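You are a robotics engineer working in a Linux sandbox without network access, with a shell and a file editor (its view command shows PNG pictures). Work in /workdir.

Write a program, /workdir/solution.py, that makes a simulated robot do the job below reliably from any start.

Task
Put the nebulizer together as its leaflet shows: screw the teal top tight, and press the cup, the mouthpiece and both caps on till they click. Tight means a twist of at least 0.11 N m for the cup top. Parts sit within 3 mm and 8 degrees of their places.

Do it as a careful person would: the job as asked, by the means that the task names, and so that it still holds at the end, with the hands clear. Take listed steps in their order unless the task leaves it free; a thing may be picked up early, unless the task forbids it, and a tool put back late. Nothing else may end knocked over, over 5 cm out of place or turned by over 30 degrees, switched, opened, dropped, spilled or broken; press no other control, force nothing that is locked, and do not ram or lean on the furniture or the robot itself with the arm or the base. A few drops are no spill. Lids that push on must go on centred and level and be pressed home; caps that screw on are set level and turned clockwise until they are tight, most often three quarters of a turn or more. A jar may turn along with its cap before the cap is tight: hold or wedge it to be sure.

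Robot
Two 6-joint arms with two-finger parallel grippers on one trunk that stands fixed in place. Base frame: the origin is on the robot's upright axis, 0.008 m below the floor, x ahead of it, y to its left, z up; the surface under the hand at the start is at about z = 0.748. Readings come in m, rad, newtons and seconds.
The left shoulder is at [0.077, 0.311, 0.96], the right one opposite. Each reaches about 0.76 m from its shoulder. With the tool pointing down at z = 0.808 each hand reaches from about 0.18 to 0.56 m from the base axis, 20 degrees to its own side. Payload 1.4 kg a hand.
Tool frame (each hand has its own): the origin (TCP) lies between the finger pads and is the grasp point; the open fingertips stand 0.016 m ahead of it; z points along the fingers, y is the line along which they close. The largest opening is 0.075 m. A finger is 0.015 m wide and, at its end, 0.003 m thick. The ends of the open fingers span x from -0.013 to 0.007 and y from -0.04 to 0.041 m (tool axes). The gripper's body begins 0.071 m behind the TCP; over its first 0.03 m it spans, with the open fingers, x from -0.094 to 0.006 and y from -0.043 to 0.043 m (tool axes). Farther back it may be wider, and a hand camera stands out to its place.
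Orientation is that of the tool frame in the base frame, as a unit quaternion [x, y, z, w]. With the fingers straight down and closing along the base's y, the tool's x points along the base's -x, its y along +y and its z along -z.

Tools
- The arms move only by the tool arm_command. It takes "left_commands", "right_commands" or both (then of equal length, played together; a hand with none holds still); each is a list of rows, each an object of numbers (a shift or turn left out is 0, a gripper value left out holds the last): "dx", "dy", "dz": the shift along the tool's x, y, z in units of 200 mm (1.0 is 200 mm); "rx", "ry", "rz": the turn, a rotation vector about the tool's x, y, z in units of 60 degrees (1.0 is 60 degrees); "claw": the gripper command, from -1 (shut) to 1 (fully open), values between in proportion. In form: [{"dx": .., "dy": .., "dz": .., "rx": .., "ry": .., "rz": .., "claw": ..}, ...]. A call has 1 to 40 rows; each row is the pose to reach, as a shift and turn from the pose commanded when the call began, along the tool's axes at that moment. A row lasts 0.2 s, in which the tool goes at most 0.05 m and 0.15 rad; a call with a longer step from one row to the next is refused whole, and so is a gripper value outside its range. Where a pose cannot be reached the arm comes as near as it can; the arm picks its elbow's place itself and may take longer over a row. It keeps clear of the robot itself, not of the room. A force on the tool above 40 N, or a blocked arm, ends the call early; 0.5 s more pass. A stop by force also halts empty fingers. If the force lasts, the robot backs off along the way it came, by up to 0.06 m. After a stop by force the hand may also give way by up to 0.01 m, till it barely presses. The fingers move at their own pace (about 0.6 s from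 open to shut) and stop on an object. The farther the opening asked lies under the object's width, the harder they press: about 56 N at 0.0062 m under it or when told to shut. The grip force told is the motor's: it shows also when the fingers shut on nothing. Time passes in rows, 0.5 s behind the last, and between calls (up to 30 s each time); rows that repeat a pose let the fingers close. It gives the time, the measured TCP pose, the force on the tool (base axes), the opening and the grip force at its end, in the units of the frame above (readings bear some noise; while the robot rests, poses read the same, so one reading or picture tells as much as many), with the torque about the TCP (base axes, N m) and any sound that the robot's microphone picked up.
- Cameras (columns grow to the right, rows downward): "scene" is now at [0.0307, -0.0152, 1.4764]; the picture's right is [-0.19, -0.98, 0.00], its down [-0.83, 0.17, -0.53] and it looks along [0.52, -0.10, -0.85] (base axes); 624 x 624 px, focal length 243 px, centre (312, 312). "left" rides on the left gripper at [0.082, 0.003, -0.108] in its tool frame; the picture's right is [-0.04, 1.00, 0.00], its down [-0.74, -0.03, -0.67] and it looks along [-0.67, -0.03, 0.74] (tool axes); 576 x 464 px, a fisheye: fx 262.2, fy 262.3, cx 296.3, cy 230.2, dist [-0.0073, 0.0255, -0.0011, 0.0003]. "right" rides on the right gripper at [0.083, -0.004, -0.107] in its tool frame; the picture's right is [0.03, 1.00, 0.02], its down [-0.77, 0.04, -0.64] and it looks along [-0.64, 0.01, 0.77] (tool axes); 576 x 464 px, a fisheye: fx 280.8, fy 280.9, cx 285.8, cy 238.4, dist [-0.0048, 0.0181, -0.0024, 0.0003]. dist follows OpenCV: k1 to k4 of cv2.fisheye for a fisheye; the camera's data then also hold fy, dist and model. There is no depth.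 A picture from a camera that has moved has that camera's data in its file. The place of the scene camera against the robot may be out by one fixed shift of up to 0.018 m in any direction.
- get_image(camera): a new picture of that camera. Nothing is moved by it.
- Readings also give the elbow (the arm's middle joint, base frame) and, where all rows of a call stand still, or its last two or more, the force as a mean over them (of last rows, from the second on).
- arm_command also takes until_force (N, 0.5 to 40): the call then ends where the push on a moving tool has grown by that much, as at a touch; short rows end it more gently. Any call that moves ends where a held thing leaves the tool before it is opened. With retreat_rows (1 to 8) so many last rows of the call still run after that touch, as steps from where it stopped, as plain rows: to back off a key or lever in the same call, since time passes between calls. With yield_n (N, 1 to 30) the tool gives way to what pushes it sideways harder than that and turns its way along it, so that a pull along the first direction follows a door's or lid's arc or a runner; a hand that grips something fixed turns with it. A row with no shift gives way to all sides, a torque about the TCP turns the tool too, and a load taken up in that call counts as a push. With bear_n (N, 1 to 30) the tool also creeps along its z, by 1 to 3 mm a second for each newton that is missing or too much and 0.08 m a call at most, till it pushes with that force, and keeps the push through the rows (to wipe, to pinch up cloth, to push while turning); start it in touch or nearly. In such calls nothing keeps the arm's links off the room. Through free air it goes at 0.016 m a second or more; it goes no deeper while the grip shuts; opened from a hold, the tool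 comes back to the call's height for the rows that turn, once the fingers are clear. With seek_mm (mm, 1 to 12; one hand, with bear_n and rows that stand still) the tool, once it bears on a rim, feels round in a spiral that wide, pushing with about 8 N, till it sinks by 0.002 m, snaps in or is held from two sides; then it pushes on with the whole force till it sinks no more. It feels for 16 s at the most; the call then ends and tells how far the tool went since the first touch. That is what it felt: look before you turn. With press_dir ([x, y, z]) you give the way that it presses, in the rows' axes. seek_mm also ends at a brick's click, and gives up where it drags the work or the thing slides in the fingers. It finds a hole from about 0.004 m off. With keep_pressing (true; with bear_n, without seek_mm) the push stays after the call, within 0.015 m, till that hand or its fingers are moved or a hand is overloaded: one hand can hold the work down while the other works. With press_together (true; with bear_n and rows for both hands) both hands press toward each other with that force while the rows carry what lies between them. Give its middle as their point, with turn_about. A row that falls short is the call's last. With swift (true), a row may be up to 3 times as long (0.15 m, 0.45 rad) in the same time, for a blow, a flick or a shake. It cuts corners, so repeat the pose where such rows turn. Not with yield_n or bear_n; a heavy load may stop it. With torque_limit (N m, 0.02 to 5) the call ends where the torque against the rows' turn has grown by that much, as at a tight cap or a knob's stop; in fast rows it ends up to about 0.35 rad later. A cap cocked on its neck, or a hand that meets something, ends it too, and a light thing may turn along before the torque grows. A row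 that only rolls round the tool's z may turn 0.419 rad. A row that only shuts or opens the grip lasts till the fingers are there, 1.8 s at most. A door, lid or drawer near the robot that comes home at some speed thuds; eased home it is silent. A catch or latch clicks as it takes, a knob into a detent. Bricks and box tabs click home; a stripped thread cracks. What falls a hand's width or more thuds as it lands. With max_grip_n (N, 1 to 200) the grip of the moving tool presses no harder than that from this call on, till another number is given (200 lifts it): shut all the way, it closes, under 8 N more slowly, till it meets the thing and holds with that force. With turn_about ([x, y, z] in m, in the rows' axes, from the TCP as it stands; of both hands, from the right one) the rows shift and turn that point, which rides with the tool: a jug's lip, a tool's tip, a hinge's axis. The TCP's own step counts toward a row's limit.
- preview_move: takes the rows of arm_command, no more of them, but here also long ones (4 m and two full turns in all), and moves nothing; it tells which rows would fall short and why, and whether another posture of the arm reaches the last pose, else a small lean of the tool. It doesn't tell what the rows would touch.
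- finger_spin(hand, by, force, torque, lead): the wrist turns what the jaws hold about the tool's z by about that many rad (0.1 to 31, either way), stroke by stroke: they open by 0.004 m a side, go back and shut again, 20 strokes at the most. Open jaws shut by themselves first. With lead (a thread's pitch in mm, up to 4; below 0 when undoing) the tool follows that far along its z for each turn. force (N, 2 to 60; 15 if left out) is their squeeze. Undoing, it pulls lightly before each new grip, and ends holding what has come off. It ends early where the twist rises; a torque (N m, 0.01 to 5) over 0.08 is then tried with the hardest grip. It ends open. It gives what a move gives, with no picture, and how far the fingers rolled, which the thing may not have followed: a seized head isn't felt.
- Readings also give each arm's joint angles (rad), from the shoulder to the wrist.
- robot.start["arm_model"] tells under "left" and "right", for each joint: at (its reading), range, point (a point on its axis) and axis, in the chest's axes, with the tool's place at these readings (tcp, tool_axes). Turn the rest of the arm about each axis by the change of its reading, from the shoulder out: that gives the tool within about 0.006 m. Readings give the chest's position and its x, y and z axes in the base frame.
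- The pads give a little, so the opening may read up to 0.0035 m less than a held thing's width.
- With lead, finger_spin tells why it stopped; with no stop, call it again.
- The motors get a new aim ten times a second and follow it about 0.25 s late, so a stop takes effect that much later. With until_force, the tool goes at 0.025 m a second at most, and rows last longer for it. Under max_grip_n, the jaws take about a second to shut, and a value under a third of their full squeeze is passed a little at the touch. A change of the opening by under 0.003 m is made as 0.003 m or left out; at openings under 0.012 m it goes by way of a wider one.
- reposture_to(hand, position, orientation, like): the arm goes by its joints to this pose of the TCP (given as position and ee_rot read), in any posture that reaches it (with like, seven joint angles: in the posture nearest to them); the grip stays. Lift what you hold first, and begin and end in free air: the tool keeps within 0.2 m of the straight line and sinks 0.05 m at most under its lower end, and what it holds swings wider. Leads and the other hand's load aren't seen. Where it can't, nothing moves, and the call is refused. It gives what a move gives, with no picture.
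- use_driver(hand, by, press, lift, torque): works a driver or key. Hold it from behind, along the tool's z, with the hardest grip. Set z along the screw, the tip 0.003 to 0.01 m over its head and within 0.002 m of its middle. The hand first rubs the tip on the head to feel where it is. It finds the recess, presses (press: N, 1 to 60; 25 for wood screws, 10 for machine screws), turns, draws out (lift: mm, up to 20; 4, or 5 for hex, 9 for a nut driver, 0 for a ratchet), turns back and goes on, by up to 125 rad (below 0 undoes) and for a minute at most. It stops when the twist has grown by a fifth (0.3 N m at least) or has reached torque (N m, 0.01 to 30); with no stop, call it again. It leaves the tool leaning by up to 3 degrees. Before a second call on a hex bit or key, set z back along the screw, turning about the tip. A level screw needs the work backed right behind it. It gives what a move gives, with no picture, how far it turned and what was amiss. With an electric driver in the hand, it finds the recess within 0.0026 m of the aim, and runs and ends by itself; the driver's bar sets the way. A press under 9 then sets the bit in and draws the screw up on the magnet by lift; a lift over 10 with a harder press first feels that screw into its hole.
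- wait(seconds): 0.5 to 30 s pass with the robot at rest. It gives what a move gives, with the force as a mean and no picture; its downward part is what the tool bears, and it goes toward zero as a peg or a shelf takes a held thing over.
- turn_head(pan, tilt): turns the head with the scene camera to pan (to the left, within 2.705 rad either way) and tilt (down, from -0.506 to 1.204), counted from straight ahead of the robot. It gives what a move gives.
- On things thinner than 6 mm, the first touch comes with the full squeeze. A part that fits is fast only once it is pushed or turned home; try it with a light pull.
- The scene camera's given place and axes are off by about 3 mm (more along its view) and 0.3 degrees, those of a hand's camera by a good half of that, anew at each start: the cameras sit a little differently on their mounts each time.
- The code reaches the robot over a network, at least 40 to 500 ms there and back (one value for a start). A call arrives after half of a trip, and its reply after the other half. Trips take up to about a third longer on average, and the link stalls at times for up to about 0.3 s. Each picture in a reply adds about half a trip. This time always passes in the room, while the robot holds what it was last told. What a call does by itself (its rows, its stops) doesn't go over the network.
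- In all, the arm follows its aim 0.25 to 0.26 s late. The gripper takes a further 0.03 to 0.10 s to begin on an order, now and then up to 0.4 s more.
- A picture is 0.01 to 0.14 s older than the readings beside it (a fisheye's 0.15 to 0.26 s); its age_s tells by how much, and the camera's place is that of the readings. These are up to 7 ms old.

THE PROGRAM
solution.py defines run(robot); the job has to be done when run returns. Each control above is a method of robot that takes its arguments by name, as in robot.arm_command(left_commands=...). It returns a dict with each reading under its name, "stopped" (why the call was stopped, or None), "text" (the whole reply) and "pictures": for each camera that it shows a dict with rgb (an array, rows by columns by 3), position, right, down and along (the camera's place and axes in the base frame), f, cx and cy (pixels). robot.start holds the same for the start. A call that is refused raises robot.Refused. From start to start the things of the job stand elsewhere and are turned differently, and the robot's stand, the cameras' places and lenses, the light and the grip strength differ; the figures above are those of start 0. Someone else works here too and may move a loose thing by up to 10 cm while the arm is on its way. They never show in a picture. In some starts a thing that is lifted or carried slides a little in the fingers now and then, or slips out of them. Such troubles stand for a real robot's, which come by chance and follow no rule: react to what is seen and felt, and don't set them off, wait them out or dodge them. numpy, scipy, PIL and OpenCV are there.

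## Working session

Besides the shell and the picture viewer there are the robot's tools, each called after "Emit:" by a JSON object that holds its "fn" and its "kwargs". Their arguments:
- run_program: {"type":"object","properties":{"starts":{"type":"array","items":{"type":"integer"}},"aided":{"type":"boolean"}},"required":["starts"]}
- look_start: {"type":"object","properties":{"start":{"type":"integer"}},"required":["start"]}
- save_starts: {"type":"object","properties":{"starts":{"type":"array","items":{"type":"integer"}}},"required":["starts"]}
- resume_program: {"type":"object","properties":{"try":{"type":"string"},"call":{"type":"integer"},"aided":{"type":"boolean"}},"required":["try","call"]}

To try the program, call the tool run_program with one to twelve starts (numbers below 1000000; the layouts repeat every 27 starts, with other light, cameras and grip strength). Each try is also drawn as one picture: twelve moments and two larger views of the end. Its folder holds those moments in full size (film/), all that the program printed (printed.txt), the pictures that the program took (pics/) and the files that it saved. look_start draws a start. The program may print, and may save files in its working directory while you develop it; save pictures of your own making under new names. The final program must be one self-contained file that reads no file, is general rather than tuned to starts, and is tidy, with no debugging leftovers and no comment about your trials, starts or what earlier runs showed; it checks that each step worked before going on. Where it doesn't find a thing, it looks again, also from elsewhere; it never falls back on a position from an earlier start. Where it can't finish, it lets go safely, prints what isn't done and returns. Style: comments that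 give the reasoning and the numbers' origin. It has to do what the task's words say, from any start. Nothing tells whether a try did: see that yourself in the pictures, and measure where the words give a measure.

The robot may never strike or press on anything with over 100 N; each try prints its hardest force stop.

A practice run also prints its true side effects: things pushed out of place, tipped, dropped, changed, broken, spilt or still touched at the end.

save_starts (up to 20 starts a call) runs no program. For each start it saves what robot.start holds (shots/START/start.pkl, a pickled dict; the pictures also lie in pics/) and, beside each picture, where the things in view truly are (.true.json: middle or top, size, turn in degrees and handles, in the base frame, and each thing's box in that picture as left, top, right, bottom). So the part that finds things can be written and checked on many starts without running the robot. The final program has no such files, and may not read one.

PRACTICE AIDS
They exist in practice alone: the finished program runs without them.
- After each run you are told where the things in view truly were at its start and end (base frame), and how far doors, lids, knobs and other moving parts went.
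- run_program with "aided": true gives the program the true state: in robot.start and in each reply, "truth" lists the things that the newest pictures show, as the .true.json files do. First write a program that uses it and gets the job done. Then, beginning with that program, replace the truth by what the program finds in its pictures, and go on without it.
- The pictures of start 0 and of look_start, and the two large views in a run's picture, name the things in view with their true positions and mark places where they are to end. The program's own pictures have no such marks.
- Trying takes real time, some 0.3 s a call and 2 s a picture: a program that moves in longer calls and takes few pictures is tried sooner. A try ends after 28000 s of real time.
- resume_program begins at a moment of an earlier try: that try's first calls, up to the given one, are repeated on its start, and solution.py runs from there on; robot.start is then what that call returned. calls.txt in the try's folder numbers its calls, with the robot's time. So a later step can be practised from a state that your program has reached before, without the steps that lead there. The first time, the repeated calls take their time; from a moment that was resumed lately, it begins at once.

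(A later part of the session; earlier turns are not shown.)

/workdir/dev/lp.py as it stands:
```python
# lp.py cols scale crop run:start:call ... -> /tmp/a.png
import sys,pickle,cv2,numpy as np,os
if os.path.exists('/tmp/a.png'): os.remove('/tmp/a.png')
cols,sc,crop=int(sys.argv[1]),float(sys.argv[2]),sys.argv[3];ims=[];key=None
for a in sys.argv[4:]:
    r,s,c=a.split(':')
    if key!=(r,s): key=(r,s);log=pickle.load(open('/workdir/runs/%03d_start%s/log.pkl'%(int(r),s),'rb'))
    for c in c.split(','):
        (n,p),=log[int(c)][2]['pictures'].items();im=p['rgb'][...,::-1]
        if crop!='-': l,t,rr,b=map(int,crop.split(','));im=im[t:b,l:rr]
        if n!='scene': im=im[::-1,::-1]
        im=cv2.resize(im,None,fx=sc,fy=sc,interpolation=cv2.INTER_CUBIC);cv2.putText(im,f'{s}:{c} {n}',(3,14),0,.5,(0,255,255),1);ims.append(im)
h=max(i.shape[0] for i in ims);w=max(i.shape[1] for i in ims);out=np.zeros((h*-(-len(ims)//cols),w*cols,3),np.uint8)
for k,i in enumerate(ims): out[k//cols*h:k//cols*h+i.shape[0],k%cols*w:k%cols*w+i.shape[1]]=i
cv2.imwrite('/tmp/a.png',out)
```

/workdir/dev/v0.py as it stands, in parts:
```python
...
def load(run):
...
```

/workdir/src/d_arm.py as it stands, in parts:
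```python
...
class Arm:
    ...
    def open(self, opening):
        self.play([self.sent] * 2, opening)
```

View /tmp/a.png

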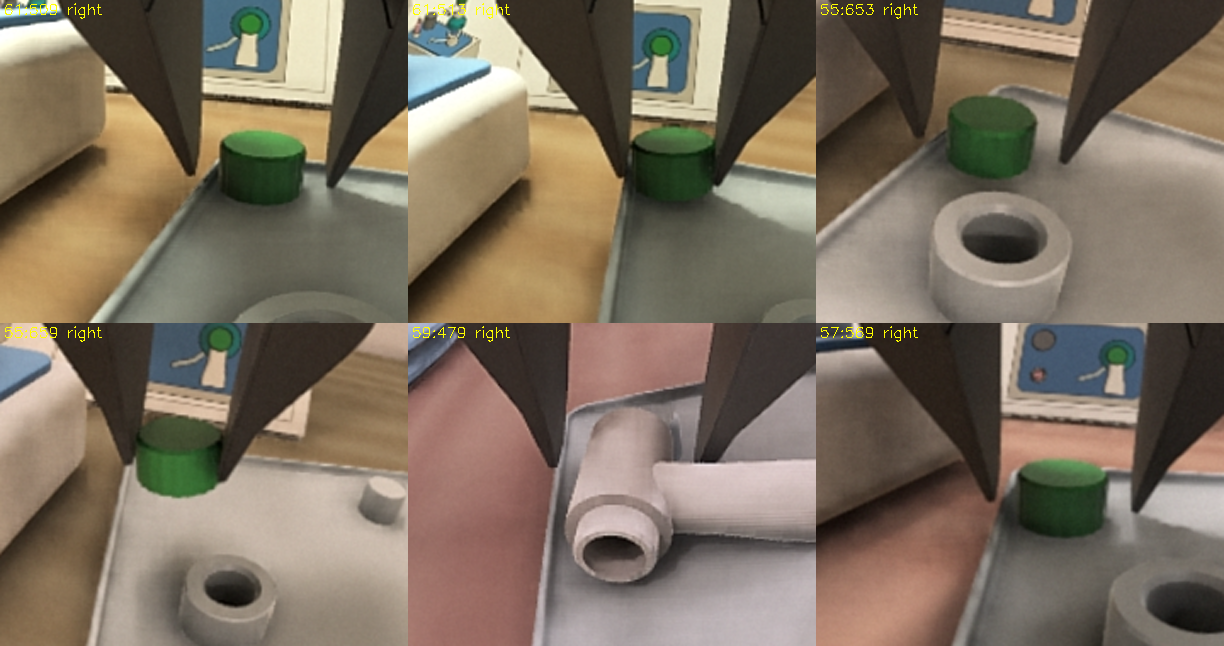

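```bash
cd /workdir/dev; python - <<'E'
import pickle,numpy as np,glob
log=pickle.load(open('/workdir/runs/018_start58/log.pkl','rb'))
for i in range(424,433):
    r=log[i][2]
    if 'right_position' in r: print(i,r['right_position'],r['right_joint angles'],r['right_contact_force'],[round(v,3) for v in log[i][1].get('right_commands',[{}])[-1].values()])
print([j['range'] for j in log[0][2]['arm_model']['right']['joints']] if 'joints' in log[0][2]['arm_model']['right'] else log[0][2]['arm_model']['right'].keys())
# when are things moved by someone else
for d in sorted(glob.glob('/workdir/runs/01[78]_start*')):
    log=pickle.load(open(d+'/log.pkl','rb'));last={};out=[];w={}
    for i,(n,k,r) in enumerate(log):
        for t in r.get('truth',[]) if n in('get_image','start') else []:
            if t['name'] in last:
                j,p=last[t['name']];m=np.subtract(t['centre'],p['centre'])*1e3
                gr=any(log[x][2].get(s+'_gripper_force',0)>3 for x in range(j,i+1) for s in('left','right'))
                if np.linalg.norm(m)>12 and not gr: out.append('%s %d-%d %s %.0f°'%(t['name'],j,i,m.round(),t['yaw']-p['yaw']))
            last[t['name']]=(i,t)
    if out: print(d[-11:],out)
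E
python lp.py 3 0.8 - 18:57:557 18:62:291 18:63:134
```

```text
424 [0.5648, 0.0145, 0.9098] [0.67, 1.159, 0.0, 0.412, 1.065, 2.164, 0.791] [-1.8, -2.2, -0.4] [-0.02, 0.017, 0.007, 1.076, 0.024, 1.274]
425 [0.5661, 0.0149, 0.9102] [0.668, 1.159, 0.0, 0.414, 1.059, 2.164, 0.798] [2.0, 0.7, 0.6] [0.0, 0.0, -0.0, 0.0, 0.0, -0.0, -0.032]
426 [0.5698, 0.0084, 0.9186] [0.452, 1.203, 0.0, 0.274, 1.162, 1.04, -0.888] [-1.3, -0.7, 0.9] [-0.036, -0.02, -0.002, -1.07, -0.02, -1.277]
428 [0.5723, 0.0109, 0.9171] [0.456, 1.211, 0.0, 0.265, 1.152, 1.042, -0.895] [0.5, 0.7, 0.1] [0.021, -0.006, 0.024, 0.006, 0.0, -0.002]
429 [0.5705, 0.0105, 0.9008] [0.452, 1.203, 0.0, 0.344, 1.11, 1.028, -0.902] [1.9, 1.0, 0.4] [0.028, 0.005, 0.011, -0.028, 0.005, 0.021]
430 [0.5679, 0.0078, 0.911] [0.452, 1.201, 0.0, 0.304, 1.152, 1.033, -0.899] [-1.3, -1.2, -0.5] [-0.013, -0.008, -0.028, 0.006, 0.006, 0.001]
431 [0.568, 0.0079, 0.9111] [0.452, 1.201, 0.0, 0.304, 1.152, 1.033, -0.899] [-0.1, 0.1, -0.4] [0.001, -0.019, 0.007, -0.006, -0.005, 0.008]
432 [0.569, 0.0067, 0.9134] [0.449, 1.206, 0.0, 0.286, 1.162, 1.035, -0.897] [-0.4, -0.2, 1.5] [0.0, -0.0, 0.0, 0.0, 0.0, -0.0, 0.288]
dict_keys(['at', 'range', 'point', 'axis', 'slides', 'tcp', 'tool_axes'])
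017_start15 ['folded blue pajama top 35-35 [  9.   5. -21.] -3°', 'folded blue pajama top 35-37 [-9. -5. 21.] 3°', 'folded blue pajama top 37-37 [  9.   5. -21.] -3°', 'folded blue pajama top 37-39 [-9. -5. 21.] 3°', 'folded blue pajama top 39-39 [  9.   5. -21.] -3°', 'folded blue pajama top 232-232 [  9.   5. -21.] -3°', 'folded blue pajama top 232-240 [-9. -5. 21.] 3°', 'folded blue pajama top 240-240 [  9.   5. -21.] -3°', 'folded blue pajama top 245-245 [  9.   5. -21.] -3°', 'folded blue pajama top 247-247 [  9.   5. -21.] -3°', 'folded blue pajama top 247-248 [-9. -5. 21.] 3°', 'folded blue pajama top 248-248 [  9.   5. -21.] -3°', 'folded blue pajama top 372-372 [  9.   5. -21.] -3°', 'folded blue pajama top 372-377 [-9. -5. 21.] 3°', 'folded blue pajama top 377-377 [  9.   5. -21.] -3°', 'folded blue pajama top 380-380 [  9.   5. -21.] -3°', 'folded blue pajama top 382-382 [  9.   5. -21.] -3°', 'folded blue pajama top 382-383 [-9. -5. 21.] 3°', 'folded blue pajama top 383-383 [  9.   5. -21.] -3°', 'folded blue pajama top 498-498 [  9.   5. -21.] -3°', 'folded blue pajama top 498-513 [-9. -5. 21.] 3°', 'folded blue pajama top 513-513 [  9.   5. -21.] -3°', 'folded blue pajama top 520-520 [  9.   5. -21.] -3°', 'folded blue pajama top 522-522 [  9.   5. -21.] -3°', 'folded blue pajama top 522-523 [-9. -5. 21.] 3°', 'folded blue pajama top 523-523 [  9.   5. -21.] -3°', 'folded blue pajama top 556-556 [  9.   5. -21.] -3°', 'folded blue pajama top 568-568 [-9. -5. 21.] 3°', 'folded blue pajama top 571-571 [  9.   5. -21.] -3°', 'folded blue pajama top 573-573 [  9.   5. -21.] -3°', 'folded blue pajama top 573-574 [-9. -5. 21.] 3°', 'folded blue pajama top 574-574 [  9.   5. -21.] -3°']
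017_start27 ['folded blue pajama top 33-33 [ 11.   3. -21.] -2°', 'folded blue pajama top 33-35 [-11.  -3.  21.] 2°', 'folded blue pajama top 35-35 [ 11.   3. -21.] -2°', 'folded blue pajama top 35-37 [-11.  -3.  21.] 2°', 'folded blue pajama top 37-37 [ 11.   3. -21.] -2°', 'folded blue pajama top 37-39 [-11.  -3.  21.] 2°', 'folded blue pajama top 39-39 [ 11.   3. -21.] -2°', 'folded blue pajama top 192-192 [ 11.   3. -21.] -2°', 'folded blue pajama top 192-204 [-11.  -3.  21.] 2°', 'folded blue pajama top 204-204 [ 11.   3. -21.] -2°', 'folded blue pajama top 215-215 [ 11.   3. -21.] -2°', 'folded blue pajama top 217-217 [ 11.   3. -21.] -2°', 'folded blue pajama top 217-218 [-11.  -3.  21.] 2°', 'folded blue pajama top 218-218 [ 11.   3. -21.] -2°', 'folded blue pajama top 315-315 [ 11.   3. -21.] -2°', 'folded blue pajama top 315-325 [-11.  -3.  21.] 2°', 'folded blue pajama top 325-325 [ 11.   3. -21.] -2°', 'folded blue pajama top 328-328 [ 11.   3. -21.] -2°', 'folded blue pajama top 330-330 [ 11.   3. -21.] -2°', 'folded blue pajama top 330-331 [-11.  -3.  21.] 2°', 'folded blue pajama top 331-331 [ 11.   3. -21.] -2°', 'folded blue pajama top 393-393 [ 11.   3. -21.] -2°', 'folded blue pajama top 393-402 [-11.  -3.  21.] 2°', 'folded blue pajama top 402-402 [ 11.   3. -21.] -2°', 'folded blue pajama top 413-413 [ 11.   3. -21.] -2°', 'folded blue pajama top 415-415 [ 11.   3. -21.] -2°', 'folded blue pajama top 415-416 [-11.  -3.  21.] 2°', 'folded blue pajama top 416-416 [ 11.   3. -21.] -2°', 'folded blue pajama top 450-450 [ 11.   3. -21.] -2°', 'folded blue pajama top 457-457 [-11.  -3.  21.] 2°', 'folded blue pajama top 468-468 [ 11.   3. -21.] -2°', 'folded blue pajama top 470-470 [ 11.   3. -21.] -2°', 'folded blue pajama top 470-471 [-11.  -3.  21.] 2°',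 'folded blue pajama top 471-471 [ 11.   3. -21.] -2°']
017_start34 ['folded blue pajama top 35-35 [  9.   5. -21.] -3°', 'folded blue pajama top 35-37 [-9. -5. 21.] 3°', 'folded blue pajama top 37-37 [  9.   5. -21.] -3°', 'folded blue pajama top 37-39 [-9. -5. 21.] 3°', 'folded blue pajama top 39-39 [  9.   5. -21.] -3°', 'folded blue pajama top 192-192 [  9.   5. -21.] -3°', 'folded blue pajama top 281-281 [  9.   5. -21.] -3°', 'folded blue pajama top 281-289 [-9. -5. 21.] 3°', 'folded blue pajama top 289-289 [  9.   5. -21.] -3°', 'folded blue pajama top 292-292 [  9.   5. -21.] -3°', 'folded blue pajama top 294-294 [  9.   5. -21.] -3°', 'folded blue pajama top 294-295 [-9. -5. 21.] 3°', 'folded blue pajama top 295-295 [  9.   5. -21.] -3°', 'folded blue pajama top 376-376 [  9.   5. -21.] -3°', 'folded blue pajama top 386-386 [-9. -5. 21.] 3°', 'folded blue pajama top 389-389 [  9.   5. -21.] -3°', 'folded blue pajama top 391-391 [  9.   5. -21.] -3°', 'folded blue pajama top 391-392 [-9. -5. 21.] 3°', 'folded blue pajama top 392-392 [  9.   5. -21.] -3°', 'folded blue pajama top 395-395 [  9.   5. -21.] -3°', 'folded blue pajama top 397-397 [  9.   5. -21.] -3°', 'folded blue pajama top 397-398 [-9. -5. 21.] 3°', 'folded blue pajama top 398-398 [  9.   5. -21.] -3°', 'folded blue pajama top 401-401 [  9.   5. -21.] -3°', 'folded blue pajama top 403-403 [  9.   5. -21.] -3°', 'folded blue pajama top 403-404 [-9. -5. 21.] 3°', 'folded blue pajama top 404-404 [  9.   5. -21.] -3°', 'folded blue pajama top 407-407 [  9.   5. -21.] -3°']
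017_start44 ['folded blue pajama top 33-33 [ 11.   2. -21.] -3°', 'folded blue pajama top 33-35 [-11.  -2.  21.] 3°', 'folded blue pajama top 35-35 [ 11.   2. -21.] -3°', 'folded blue pajama top 35-37 [-11.  -2.  21.] 3°', 'folded blue pajama top 37-37 [ 11.   2. -21.] -3°', 'folded blue pajama top 37-39 [-11.  -2.  21.] 3°', 'folded blue pajama top 39-39 [ 11.   2. -21.] -3°', 'folded blue pajama top 276-276 [ 11.   2. -21.] -3°', 'folded blue pajama top 276-282 [-11.  -2.  21.] 3°', 'folded blue pajama top 282-282 [ 11.   2. -21.] -3°', 'folded blue pajama top 285-285 [ 11.   2. -21.] -3°', 'folded blue pajama top 287-287 [ 11.   2. -21.] -3°', 'folded blue pajama top 287-288 [-11.  -2.  21.] 3°', 'folded blue pajama top 288-288 [ 11.   2. -21.] -3°', 'folded blue pajama top 377-377 [ 11.   2. -21.] -3°', 'folded blue pajama top 377-385 [-11.  -2.  21.] 3°', 'folded blue pajama top 385-385 [ 11.   2. -21.] -3°', 'folded blue pajama top 391-391 [ 11.   2. -21.] -3°', 'folded blue pajama top 393-393 [ 11.   2. -21.] -3°', 'folded blue pajama top 393-394 [-11.  -2.  21.] 3°', 'folded blue pajama top 394-394 [ 11.   2. -21.] -3°', 'folded blue pajama top 430-430 [ 11.   2. -21.] -3°', 'folded blue pajama top 435-435 [-11.  -2.  21.] 3°', 'folded blue pajama top 438-438 [ 11.   2. -21.] -3°', 'folded blue pajama top 440-440 [ 11.   2. -21.] -3°', 'folded blue pajama top 440-441 [-11.  -2.  21.] 3°', 'folded blue pajama top 441-441 [ 11.   2. -21.] -3°']
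018_start54 ['folded blue pajama top 35-35 [ 11.   3. -21.] -2°', 'folded blue pajama top 35-37 [-11.  -3.  21.] 2°', 'folded blue pajama top 37-37 [ 11.   3. -21.] -2°', 'folded blue pajama top 37-39 [-11.  -3.  21.] 2°', 'folded blue pajama top 39-39 [ 11.   3. -21.] -2°', 'folded blue pajama top 191-191 [ 11.   3. -21.] -2°', 'folded blue pajama top 191-197 [-11.  -3.  21.] 2°', 'folded blue pajama top 197-197 [ 11.   3. -21.] -2°', 'folded blue pajama top 201-201 [ 11.   3. -21.] -2°', 'folded blue pajama top 203-203 [ 11.   3. -21.] -2°', 'folded blue pajama top 203-204 [-11.  -3.  21.] 2°', 'folded blue pajama top 204-204 [ 11.   3. -21.] -2°', 'folded blue pajama top 355-355 [ 11.   3. -21.] -2°', 'folded blue pajama top 355-361 [-11.  -3.  21.] 2°', 'folded blue pajama top 361-361 [ 11.   3. -21.] -2°', 'folded blue pajama top 365-365 [ 11.   3. -21.] -2°', 'folded blue pajama top 367-367 [ 11.   3. -21.] -2°', 'folded blue pajama top 367-368 [-11.  -3.  21.] 2°', 'folded blue pajama top 368-368 [ 11.   3. -21.] -2°', 'folded blue pajama top 465-465 [ 11.   3. -21.] -2°', 'folded blue pajama top 465-473 [-11.  -3.  21.] 2°', 'folded blue pajama top 473-473 [ 11.   3. -21.] -2°', 'folded blue pajama top 476-476 [ 11.   3. -21.] -2°', 'folded blue pajama top 478-478 [ 11.   3. -21.] -2°', 'folded blue pajama top 478-479 [-11.  -3.  21.] 2°', 'folded blue pajama top 479-479 [ 11.   3. -21.] -2°', 'folded blue pajama top 516-516 [ 11.   3. -21.] -2°', 'folded blue pajama top 521-521 [-11.  -3.  21.] 2°', 'folded blue pajama top 524-524 [ 11.   3. -21.] -2°', 'folded blue pajama top 526-526 [ 11.   3. -21.] -2°', 'folded blue pajama top 526-527 [-11.  -3.  21.] 2°', 'folded blue pajama top 527-527 [ 11.   3. -21.] -2°']
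018_start55 ['folded blue pajama top 33-33 [ 11.   1. -21.] -2°', 'folded blue pajama top 33-37 [-11.  -1.  21.] 2°', 'folded blue pajama top 37-37 [ 11.   1. -21.] -2°', 'folded blue pajama top 37-39 [-11.  -1.  21.] 2°', 'folded blue pajama top 39-39 [ 11.   1. -21.] -2°', 'filter cap 39-42 [ 34. -49.   0.] 1°', 'folded blue pajama top 290-290 [ 11.   1. -21.] -2°', 'folded blue pajama top 290-298 [-11.  -1.  21.] 2°', 'folded blue pajama top 298-298 [ 11.   1. -21.] -2°', 'folded blue pajama top 301-301 [ 11.   1. -21.] -2°', 'folded blue pajama top 499-499 [ 11.   1. -21.] -2°', 'folded blue pajama top 499-505 [-11.  -1.  21.] 2°', 'folded blue pajama top 505-505 [ 11.   1. -21.] -2°', 'folded blue pajama top 508-508 [ 11.   1. -21.] -2°', 'folded blue pajama top 510-510 [ 11.   1. -21.] -2°', 'folded blue pajama top 510-511 [-11.  -1.  21.] 2°', 'folded blue pajama top 511-511 [ 11.   1. -21.] -2°', 'folded blue pajama top 599-599 [ 11.   1. -21.] -2°', 'folded blue pajama top 599-606 [-11.  -1.  21.] 2°', 'folded blue pajama top 606-606 [ 11.   1. -21.] -2°', 'folded blue pajama top 610-610 [ 11.   1. -21.] -2°', 'folded blue pajama top 612-612 [ 11.   1. -21.] -2°', 'folded blue pajama top 612-613 [-11.  -1.  21.] 2°', 'folded blue pajama top 613-613 [ 11.   1. -21.] -2°', 'folded blue pajama top 647-647 [-11.  -1.  21.] 2°', 'folded blue pajama top 647-653 [ 11.   1. -21.] -2°', 'folded blue pajama top 653-653 [-11.  -1.  21.] 2°', 'folded blue pajama top 659-659 [ 11.   1. -21.] -2°', 'folded blue pajama top 661-661 [ 11.   1. -21.] -2°', 'folded blue pajama top 661-662 [-11.  -1.  21.] 2°', 'folded blue pajama top 662-662 [ 11.   1. -21.] -2°']
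018_start56 ['folded blue pajama top 35-35 [  9.   6. -21.] -2°', 'folded blue pajama top 35-37 [-9. -6. 21.] 2°', 'folded blue pajama top 37-37 [  9.   6. -21.] -2°', 'folded blue pajama top 37-39 [-9. -6. 21.] 2°', 'folded blue pajama top 39-39 [  9.   6. -21.] -2°', 'folded blue pajama top 192-192 [  9.   6. -21.] -2°', 'folded blue pajama top 192-202 [-9. -6. 21.] 2°', 'folded blue pajama top 202-202 [  9.   6. -21.] -2°', 'folded blue pajama top 205-205 [  9.   6. -21.] -2°', 'folded blue pajama top 207-207 [  9.   6. -21.] -2°', 'folded blue pajama top 207-208 [-9. -6. 21.] 2°', 'folded blue pajama top 208-208 [  9.   6. -21.] -2°', 'folded blue pajama top 309-309 [  9.   6. -21.] -2°', 'folded blue pajama top 309-316 [-9. -6. 21.] 2°', 'folded blue pajama top 316-316 [  9.   6. -21.] -2°', 'folded blue pajama top 319-319 [  9.   6. -21.] -2°', 'folded blue pajama top 323-323 [  9.   6. -21.] -2°', 'folded blue pajama top 326-326 [  9.   6. -21.] -2°', 'folded blue pajama top 329-329 [  9.   6. -21.] -2°', 'folded blue pajama top 484-484 [  9.   6. -21.] -2°', 'folded blue pajama top 484-486 [-9. -6. 21.] 2°', 'folded blue pajama top 486-486 [  9.   6. -21.] -2°', 'folded blue pajama top 486-488 [-9. -6. 21.] 2°', 'folded blue pajama top 488-488 [  9.   6. -21.] -2°', 'folded blue pajama top 488-494 [-9. -6. 21.] 2°', 'folded blue pajama top 496-496 [  9.   6. -21.] -2°', 'folded blue pajama top 496-498 [-9. -6. 21.] 2°', 'folded blue pajama top 498-498 [  9.   6. -21.] -2°', 'folded blue pajama top 498-504 [-9. -6. 21.] 2°', 'folded blue pajama top 506-506 [  9.   6. -21.] -2°', 'folded blue pajama top 506-508 [-9. -6. 21.] 2°', 'folded blue pajama top 508-508 [  9.   6. -21.] -2°', 'folded blue pajama top 508-514 [-9. -6. 21.] 2°', 'folded blue pajama top 514-514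 [  9.   6. -21.] -2°', 'folded blue pajama top 514-516 [-9. -6. 21.] 2°', 'folded blue pajama top 516-516 [  9.   6. -21.] -2°', 'folded blue pajama top 516-518 [-9. -6. 21.] 2°', 'folded blue pajama top 518-518 [  9.   6. -21.] -2°', 'folded blue pajama top 518-524 [-9. -6. 21.] 2°', 'folded blue pajama top 524-524 [  9.   6. -21.] -2°', 'folded blue pajama top 524-526 [-9. -6. 21.] 2°', 'folded blue pajama top 526-526 [  9.   6. -21.] -2°', 'folded blue pajama top 526-528 [-9. -6. 21.] 2°', 'folded blue pajama top 528-528 [  9.   6. -21.] -2°', 'folded blue pajama top 528-534 [-9. -6. 21.] 2°', 'folded blue pajama top 536-536 [  9.   6. -21.] -2°', 'folded blue pajama top 536-538 [-9. -6. 21.] 2°', 'folded blue pajama top 538-538 [  9.   6. -21.] -2°', 'folded blue pajama top 538-544 [-9. -6. 21.] 2°', 'folded blue pajama top 544-544 [  9.   6. -21.] -2°', 'folded blue pajama top 544-546 [-9. -6. 21.] 2°', 'folded blue pajama top 546-546 [  9.   6. -21.] -2°', 'folded blue pajama top 546-548 [-9. -6. 21.] 2°', 'folded blue pajama top 548-548 [  9.   6. -21.] -2°', 'folded blue pajama top 548-554 [-9. -6. 21.] 2°', 'folded blue pajama top 554-554 [  9.   6. -21.] -2°', 'folded blue pajama top 554-556 [-9. -6. 21.] 2°', 'folded blue pajama top 556-556 [  9.   6. -21.] -2°', 'folded blue pajama top 556-558 [-9. -6. 21.] 2°', 'folded blue pajama top 558-558 [  9.   6. -21.] -2°']
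018_start57 ['folded blue pajama top 33-33 [ 10.   3. -21.] -3°', 'folded blue pajama top 33-35 [-10.  -3.  21.] 3°', 'folded blue pajama top 35-35 [ 10.   3. -21.] -3°', 'folded blue pajama top 35-37 [-10.  -3.  21.] 3°', 'folded blue pajama top 37-37 [ 10.   3. -21.] -3°', 'folded blue pajama top 37-39 [-10.  -3.  21.] 3°', 'folded blue pajama top 39-39 [ 10.   3. -21.] -3°', 'folded blue pajama top 211-211 [ 10.   3. -21.] -3°', 'folded blue pajama top 211-217 [-10.  -3.  21.] 3°', 'folded blue pajama top 217-217 [ 10.   3. -21.] -3°', 'folded blue pajama top 220-220 [ 10.   3. -21.] -3°', 'folded blue pajama top 222-222 [ 10.   3. -21.] -3°', 'folded blue pajama top 222-223 [-10.  -3.  21.] 3°', 'folded blue pajama top 223-223 [ 10.   3. -21.] -3°', 'folded blue pajama top 367-367 [ 10.   3. -21.] -3°', 'folded blue pajama top 367-381 [-10.  -3.  21.] 3°', 'folded blue pajama top 381-381 [ 10.   3. -21.] -3°', 'folded blue pajama top 384-384 [ 10.   3. -21.] -3°', 'folded blue pajama top 386-386 [ 10.   3. -21.] -3°', 'folded blue pajama top 386-387 [-10.  -3.  21.] 3°', 'folded blue pajama top 387-387 [ 10.   3. -21.] -3°', 'folded blue pajama top 483-483 [ 10.   3. -21.] -3°', 'folded blue pajama top 483-494 [-10.  -3.  21.] 3°', 'folded blue pajama top 494-494 [ 10.   3. -21.] -3°', 'folded blue pajama top 505-505 [ 10.   3. -21.] -3°', 'folded blue pajama top 507-507 [ 10.   3. -21.] -3°', 'folded blue pajama top 507-508 [-10.  -3.  21.] 3°', 'folded blue pajama top 508-508 [ 10.   3. -21.] -3°', 'folded blue pajama top 546-546 [ 10.   3. -21.] -3°', 'folded blue pajama top 557-557 [-10.  -3.  21.] 3°', 'folded blue pajama top 562-562 [ 10.   3. -21.] -3°', 'folded blue pajama top 569-569 [-10.  -3.  21.] 3°', 'folded blue pajama top 580-580 [ 10.   3. -21.] -3°',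 'folded blue pajama top 582-582 [ 10.   3. -21.] -3°', 'folded blue pajama top 582-583 [-10.  -3.  21.] 3°', 'folded blue pajama top 583-583 [ 10.   3. -21.] -3°']
< truncated 130 characters >lue pajama top 180-187 [-9. -5. 22.] 3°', 'folded blue pajama top 187-187 [  9.   5. -22.] -3°', 'folded blue pajama top 198-198 [  9.   5. -22.] -3°', 'folded blue pajama top 200-200 [  9.   5. -22.] -3°', 'folded blue pajama top 200-201 [-9. -5. 22.] 3°', 'folded blue pajama top 201-201 [  9.   5. -22.] -3°', 'folded blue pajama top 321-321 [  9.   5. -22.] -3°', 'folded blue pajama top 321-328 [-9. -5. 22.] 3°', 'folded blue pajama top 328-328 [  9.   5. -22.] -3°', 'folded blue pajama top 333-333 [  9.   5. -22.] -3°', 'folded blue pajama top 335-335 [  9.   5. -22.] -3°', 'folded blue pajama top 335-336 [-9. -5. 22.] 3°', 'folded blue pajama top 336-336 [  9.   5. -22.] -3°', 'folded blue pajama top 478-478 [  9.   5. -22.] -3°', 'folded blue pajama top 478-486 [-9. -5. 22.] 3°', 'folded blue pajama top 486-486 [  9.   5. -22.] -3°', 'folded blue pajama top 497-497 [  9.   5. -22.] -3°', 'folded blue pajama top 499-499 [  9.   5. -22.] -3°', 'folded blue pajama top 499-500 [-9. -5. 22.] 3°', 'folded blue pajama top 500-500 [  9.   5. -22.] -3°', 'folded blue pajama top 645-645 [  9.   5. -22.] -3°', 'folded blue pajama top 650-650 [-9. -5. 22.] 3°', 'folded blue pajama top 653-653 [  9.   5. -22.] -3°', 'folded blue pajama top 655-655 [  9.   5. -22.] -3°', 'folded blue pajama top 655-656 [-9. -5. 22.] 3°', 'folded blue pajama top 656-656 [  9.   5. -22.] -3°']
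018_start59 ['folded blue pajama top 37-37 [  8.   6. -21.] -3°', 'folded blue pajama top 37-39 [-8. -6. 21.] 3°', 'folded blue pajama top 39-39 [  8.   6. -21.] -3°', 'folded blue pajama top 243-243 [  8.   6. -21.] -3°', 'mist baffle 291-294 [-12.  69.   0.] 1°', 'folded blue pajama top 363-363 [  8.   6. -21.] -3°', 'folded blue pajama top 363-376 [-8. -6. 21.] 3°', 'folded blue pajama top 376-376 [  8.   6. -21.] -3°', 'folded blue pajama top 380-380 [  8.   6. -21.] -3°', 'folded blue pajama top 382-382 [  8.   6. -21.] -3°', 'folded blue pajama top 382-383 [-8. -6. 21.] 3°', 'folded blue pajama top 383-383 [  8.   6. -21.] -3°', 'folded blue pajama top 466-466 [  8.   6. -21.] -3°', 'folded blue pajama top 466-479 [-8. -6. 21.] 3°', 'folded blue pajama top 479-479 [  8.   6. -21.] -3°', 'folded blue pajama top 479-491 [-8. -6. 21.] 3°', 'folded blue pajama top 491-491 [  8.   6. -21.] -3°', 'folded blue pajama top 491-505 [-8. -6. 21.] 3°', 'folded blue pajama top 505-505 [  8.   6. -21.] -3°', 'folded blue pajama top 516-516 [  8.   6. -21.] -3°', 'folded blue pajama top 518-518 [  8.   6. -21.] -3°', 'folded blue pajama top 518-519 [-8. -6. 21.] 3°', 'folded blue pajama top 519-519 [  8.   6. -21.] -3°', 'folded blue pajama top 599-599 [  8.   6. -21.] -3°', 'folded blue pajama top 599-610 [-8. -6. 21.] 3°', 'folded blue pajama top 610-610 [  8.   6. -21.] -3°', 'folded blue pajama top 610-612 [-8. -6. 21.] 3°', 'folded blue pajama top 612-612 [  8.   6. -21.] -3°', 'folded blue pajama top 617-617 [-8. -6. 21.] 3°', 'folded blue pajama top 620-620 [  8.   6. -21.] -3°', 'folded blue pajama top 622-622 [  8.   6. -21.] -3°', 'folded blue pajama top 622-623 [-8. -6. 21.] 3°', 'folded blue pajama top 623-623 [  8.   6. -21.] -3°']
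018_start60 ['folded blue pajama top 37-37 [  9.   7. -22.] -3°', 'folded blue pajama top 37-39 [-9. -7. 22.] 3°', 'folded blue pajama top 39-39 [  9.   7. -22.] -3°', 'folded blue pajama top 200-200 [  9.   7. -22.] -3°', 'folded blue pajama top 297-297 [  9.   7. -22.] -3°', 'folded blue pajama top 297-307 [-9. -7. 22.] 3°', 'folded blue pajama top 307-307 [  9.   7. -22.] -3°', 'folded blue pajama top 310-310 [  9.   7. -22.] -3°', 'folded blue pajama top 312-312 [  9.   7. -22.] -3°', 'folded blue pajama top 312-313 [-9. -7. 22.] 3°', 'folded blue pajama top 313-313 [  9.   7. -22.] -3°', 'folded blue pajama top 435-435 [  9.   7. -22.] -3°', 'folded blue pajama top 435-445 [-9. -7. 22.] 3°', 'folded blue pajama top 445-445 [  9.   7. -22.] -3°', 'folded blue pajama top 452-452 [  9.   7. -22.] -3°', 'folded blue pajama top 454-454 [  9.   7. -22.] -3°', 'folded blue pajama top 454-455 [-9. -7. 22.] 3°', 'folded blue pajama top 455-455 [  9.   7. -22.] -3°', 'folded blue pajama top 495-495 [  9.   7. -22.] -3°', 'folded blue pajama top 495-504 [-9. -7. 22.] 3°', 'folded blue pajama top 506-506 [  9.   7. -22.] -3°', 'folded blue pajama top 506-508 [-9. -7. 22.] 3°', 'folded blue pajama top 508-508 [  9.   7. -22.] -3°', 'folded blue pajama top 517-517 [-9. -7. 22.] 3°', 'folded blue pajama top 521-521 [  9.   7. -22.] -3°', 'folded blue pajama top 523-523 [  9.   7. -22.] -3°', 'folded blue pajama top 523-524 [-9. -7. 22.] 3°', 'folded blue pajama top 524-524 [  9.   7. -22.] -3°']
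018_start61 ['folded blue pajama top 35-35 [  9.   5. -21.] -3°', 'folded blue pajama top 35-37 [-9. -5. 21.] 3°', 'folded blue pajama top 37-37 [  9.   5. -21.] -3°', 'folded blue pajama top 37-39 [-9. -5. 21.] 3°', 'folded blue pajama top 39-39 [  9.   5. -21.] -3°', 'folded blue pajama top 210-210 [  9.   5. -21.] -3°', 'folded blue pajama top 296-296 [  9.   5. -21.] -3°', 'folded blue pajama top 296-304 [-9. -5. 21.] 3°', 'folded blue pajama top 304-304 [  9.   5. -21.] -3°', 'folded blue pajama top 308-308 [  9.   5. -21.] -3°', 'folded blue pajama top 310-310 [  9.   5. -21.] -3°', 'folded blue pajama top 310-311 [-9. -5. 21.] 3°', 'folded blue pajama top 311-311 [  9.   5. -21.] -3°', 'folded blue pajama top 398-398 [  9.   5. -21.] -3°', 'folded blue pajama top 406-406 [-9. -5. 21.] 3°', 'folded blue pajama top 410-410 [  9.   5. -21.] -3°', 'folded blue pajama top 412-412 [  9.   5. -21.] -3°', 'folded blue pajama top 412-413 [-9. -5. 21.] 3°', 'folded blue pajama top 413-413 [  9.   5. -21.] -3°', 'folded blue pajama top 503-503 [-9. -5. 21.] 3°', 'folded blue pajama top 503-509 [  9.   5. -21.] -3°', 'folded blue pajama top 509-509 [-9. -5. 21.] 3°', 'folded blue pajama top 513-513 [-9. -5. 21.] 3°', 'folded blue pajama top 513-514 [  9.   5. -21.] -3°', 'folded blue pajama top 514-514 [-9. -5. 21.] 3°', 'folded blue pajama top 516-516 [-9. -5. 21.] 3°', 'folded blue pajama top 516-517 [  9.   5. -21.] -3°', 'folded blue pajama top 517-517 [-9. -5. 21.] 3°']
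018_start62 ['folded blue pajama top 37-37 [ 11.   3. -21.] -2°', 'folded blue pajama top 37-39 [-11.  -3.  21.] 2°', 'folded blue pajama top 39-39 [ 11.   3. -21.] -2°', 'folded blue pajama top 188-188 [ 11.   3. -21.] -2°', 'folded blue pajama top 188-194 [-11.  -3.  21.] 2°', 'folded blue pajama top 194-194 [ 11.   3. -21.] -2°', 'folded blue pajama top 197-197 [ 11.   3. -21.] -2°', 'folded blue pajama top 199-199 [ 11.   3. -21.] -2°', 'folded blue pajama top 199-200 [-11.  -3.  21.] 2°', 'folded blue pajama top 200-200 [ 11.   3. -21.] -2°', 'folded blue pajama top 291-291 [ 11.   3. -21.] -2°', 'folded blue pajama top 291-296 [-11.  -3.  21.] 2°', 'folded blue pajama top 296-296 [ 11.   3. -21.] -2°', 'folded blue pajama top 296-302 [-11.  -3.  21.] 2°', 'folded blue pajama top 302-302 [ 11.   3. -21.] -2°', 'folded blue pajama top 305-305 [ 11.   3. -21.] -2°', 'folded blue pajama top 307-307 [ 11.   3. -21.] -2°', 'folded blue pajama top 307-308 [-11.  -3.  21.] 2°', 'folded blue pajama top 308-308 [ 11.   3. -21.] -2°', 'folded blue pajama top 401-401 [ 11.   3. -21.] -2°', 'folded blue pajama top 401-408 [-11.  -3.  21.] 2°', 'folded blue pajama top 408-408 [ 11.   3. -21.] -2°', 'folded blue pajama top 412-412 [ 11.   3. -21.] -2°', 'folded blue pajama top 414-414 [ 11.   3. -21.] -2°', 'folded blue pajama top 414-415 [-11.  -3.  21.] 2°', 'folded blue pajama top 415-415 [ 11.   3. -21.] -2°', 'folded blue pajama top 451-451 [ 11.   3. -21.] -2°', 'folded blue pajama top 451-460 [-11.  -3.  21.] 2°', 'folded blue pajama top 462-462 [ 11.   3. -21.] -2°', 'folded blue pajama top 462-464 [-11.  -3.  21.] 2°', 'folded blue pajama top 464-464 [ 11.   3. -21.] -2°', 'folded blue pajama top 469-469 [-11.  -3.  21.] 2°', 'folded blue pajama top 476-476 [ 11.   3. -21.]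 -2°', 'folded blue pajama top 478-478 [ 11.   3. -21.] -2°', 'folded blue pajama top 478-479 [-11.  -3.  21.] 2°', 'folded blue pajama top 479-479 [ 11.   3. -21.] -2°']
018_start63 ['folded blue pajama top 39-39 [  9.   5. -21.] -2°', 'folded blue pajama top 192-192 [  9.   5. -21.] -2°', 'folded blue pajama top 192-199 [-9. -5. 21.] 2°', 'folded blue pajama top 199-199 [  9.   5. -21.] -2°', 'folded blue pajama top 210-210 [  9.   5. -21.] -2°', 'folded blue pajama top 212-212 [  9.   5. -21.] -2°', 'folded blue pajama top 212-213 [-9. -5. 21.] 2°', 'folded blue pajama top 213-213 [  9.   5. -21.] -2°', 'folded blue pajama top 313-313 [  9.   5. -21.] -2°', 'folded blue pajama top 313-319 [-9. -5. 21.] 2°', 'folded blue pajama top 319-319 [  9.   5. -21.] -2°', 'folded blue pajama top 322-322 [  9.   5. -21.] -2°', 'folded blue pajama top 324-324 [  9.   5. -21.] -2°', 'folded blue pajama top 324-325 [-9. -5. 21.] 2°', 'folded blue pajama top 325-325 [  9.   5. -21.] -2°', 'folded blue pajama top 465-465 [  9.   5. -21.] -2°', 'folded blue pajama top 465-473 [-9. -5. 21.] 2°', 'folded blue pajama top 473-473 [  9.   5. -21.] -2°', 'folded blue pajama top 476-476 [  9.   5. -21.] -2°', 'folded blue pajama top 478-478 [  9.   5. -21.] -2°', 'folded blue pajama top 478-479 [-9. -5. 21.] 2°', 'folded blue pajama top 479-479 [  9.   5. -21.] -2°', 'folded blue pajama top 479-480 [-9. -5. 21.] 2°', 'folded blue pajama top 480-480 [  9.   5. -21.] -2°', 'folded blue pajama top 518-518 [  9.   5. -21.] -2°', 'folded blue pajama top 523-523 [-9. -5. 21.] 2°', 'folded blue pajama top 527-527 [  9.   5. -21.] -2°', 'folded blue pajama top 529-529 [  9.   5. -21.] -2°', 'folded blue pajama top 529-530 [-9. -5. 21.] 2°', 'folded blue pajama top 530-530 [  9.   5. -21.] -2°']
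018_start64 ['folded blue pajama top 35-35 [ 10.   4. -21.] -3°', 'folded blue pajama top 35-37 [-10.  -4.  21.] 3°', 'folded blue pajama top 37-37 [ 10.   4. -21.] -3°', 'folded blue pajama top 37-39 [-10.  -4.  21.] 3°', 'folded blue pajama top 39-39 [ 10.   4. -21.] -3°', 'folded blue pajama top 187-187 [ 10.   4. -21.] -3°', 'folded blue pajama top 187-195 [-10.  -4.  21.] 3°', 'folded blue pajama top 195-195 [ 10.   4. -21.] -3°', 'folded blue pajama top 198-198 [ 10.   4. -21.] -3°', 'folded blue pajama top 200-200 [ 10.   4. -21.] -3°', 'folded blue pajama top 200-201 [-10.  -4.  21.] 3°', 'folded blue pajama top 201-201 [ 10.   4. -21.] -3°', 'folded blue pajama top 282-282 [ 10.   4. -21.] -3°', 'folded blue pajama top 282-290 [-10.  -4.  21.] 3°', 'folded blue pajama top 290-290 [ 10.   4. -21.] -3°', 'folded blue pajama top 293-293 [ 10.   4. -21.] -3°', 'folded blue pajama top 295-295 [ 10.   4. -21.] -3°', 'folded blue pajama top 295-296 [-10.  -4.  21.] 3°', 'folded blue pajama top 296-296 [ 10.   4. -21.] -3°', 'folded blue pajama top 382-382 [ 10.   4. -21.] -3°', 'folded blue pajama top 382-389 [-10.  -4.  21.] 3°', 'folded blue pajama top 389-389 [ 10.   4. -21.] -3°', 'folded blue pajama top 394-394 [ 10.   4. -21.] -3°', 'folded blue pajama top 396-396 [ 10.   4. -21.] -3°', 'folded blue pajama top 396-397 [-10.  -4.  21.] 3°', 'folded blue pajama top 397-397 [ 10.   4. -21.] -3°', 'folded blue pajama top 433-433 [ 10.   4. -21.] -3°', 'folded blue pajama top 433-440 [-10.  -4.  21.] 3°', 'folded blue pajama top 440-440 [ 10.   4. -21.] -3°', 'folded blue pajama top 440-442 [-10.  -4.  21.] 3°', 'folded blue pajama top 442-442 [ 10.   4. -21.] -3°', 'folded blue pajama top 442-444 [-10.  -4.  21.] 3°', 'folded blue pajama top 444-444 [ 10.   4. -21.]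 -3°', 'folded blue pajama top 444-446 [-10.  -4.  21.] 3°', 'folded blue pajama top 446-446 [ 10.   4. -21.] -3°', 'folded blue pajama top 454-454 [-10.  -4.  21.] 3°', 'folded blue pajama top 457-457 [ 10.   4. -21.] -3°', 'folded blue pajama top 459-459 [ 10.   4. -21.] -3°', 'folded blue pajama top 459-460 [-10.  -4.  21.] 3°', 'folded blue pajama top 460-460 [ 10.   4. -21.] -3°']
018_start66 ['folded blue pajama top 35-35 [ 10.   3. -22.] -2°', 'folded blue pajama top 35-37 [-10.  -3.  22.] 2°', 'folded blue pajama top 37-37 [ 10.   3. -22.] -2°', 'folded blue pajama top 37-39 [-10.  -3.  22.] 2°', 'folded blue pajama top 39-39 [ 10.   3. -22.] -2°', 'folded blue pajama top 205-205 [ 10.   3. -22.] -2°', 'folded blue pajama top 205-216 [-10.  -3.  22.] 2°', 'folded blue pajama top 216-216 [ 10.   3. -22.] -2°', 'folded blue pajama top 223-223 [ 10.   3. -22.] -2°', 'folded blue pajama top 225-225 [ 10.   3. -22.] -2°', 'folded blue pajama top 225-226 [-10.  -3.  22.] 2°', 'folded blue pajama top 226-226 [ 10.   3. -22.] -2°', 'folded blue pajama top 345-345 [ 10.   3. -22.] -2°', 'folded blue pajama top 345-352 [-10.  -3.  22.] 2°', 'folded blue pajama top 352-352 [ 10.   3. -22.] -2°', 'folded blue pajama top 355-355 [ 10.   3. -22.] -2°', 'folded blue pajama top 357-357 [ 10.   3. -22.] -2°', 'folded blue pajama top 357-358 [-10.  -3.  22.] 2°', 'folded blue pajama top 358-358 [ 10.   3. -22.] -2°', 'folded blue pajama top 436-436 [ 10.   3. -22.] -2°', 'folded blue pajama top 451-451 [-10.  -3.  22.] 2°', 'folded blue pajama top 457-457 [ 10.   3. -22.] -2°', 'folded blue pajama top 459-459 [ 10.   3. -22.] -2°', 'folded blue pajama top 459-460 [-10.  -3.  22.] 2°', 'folded blue pajama top 460-460 [ 10.   3. -22.] -2°', 'folded blue pajama top 544-544 [ 10.   3.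 -22.] -2°', 'folded blue pajama top 550-550 [-10.  -3.  22.] 2°', 'folded blue pajama top 553-553 [ 10.   3. -22.] -2°', 'folded blue pajama top 555-555 [ 10.   3. -22.] -2°', 'folded blue pajama top 555-556 [-10.  -3.  22.] 2°', 'folded blue pajama top 556-556 [ 10.   3. -22.] -2°']
```

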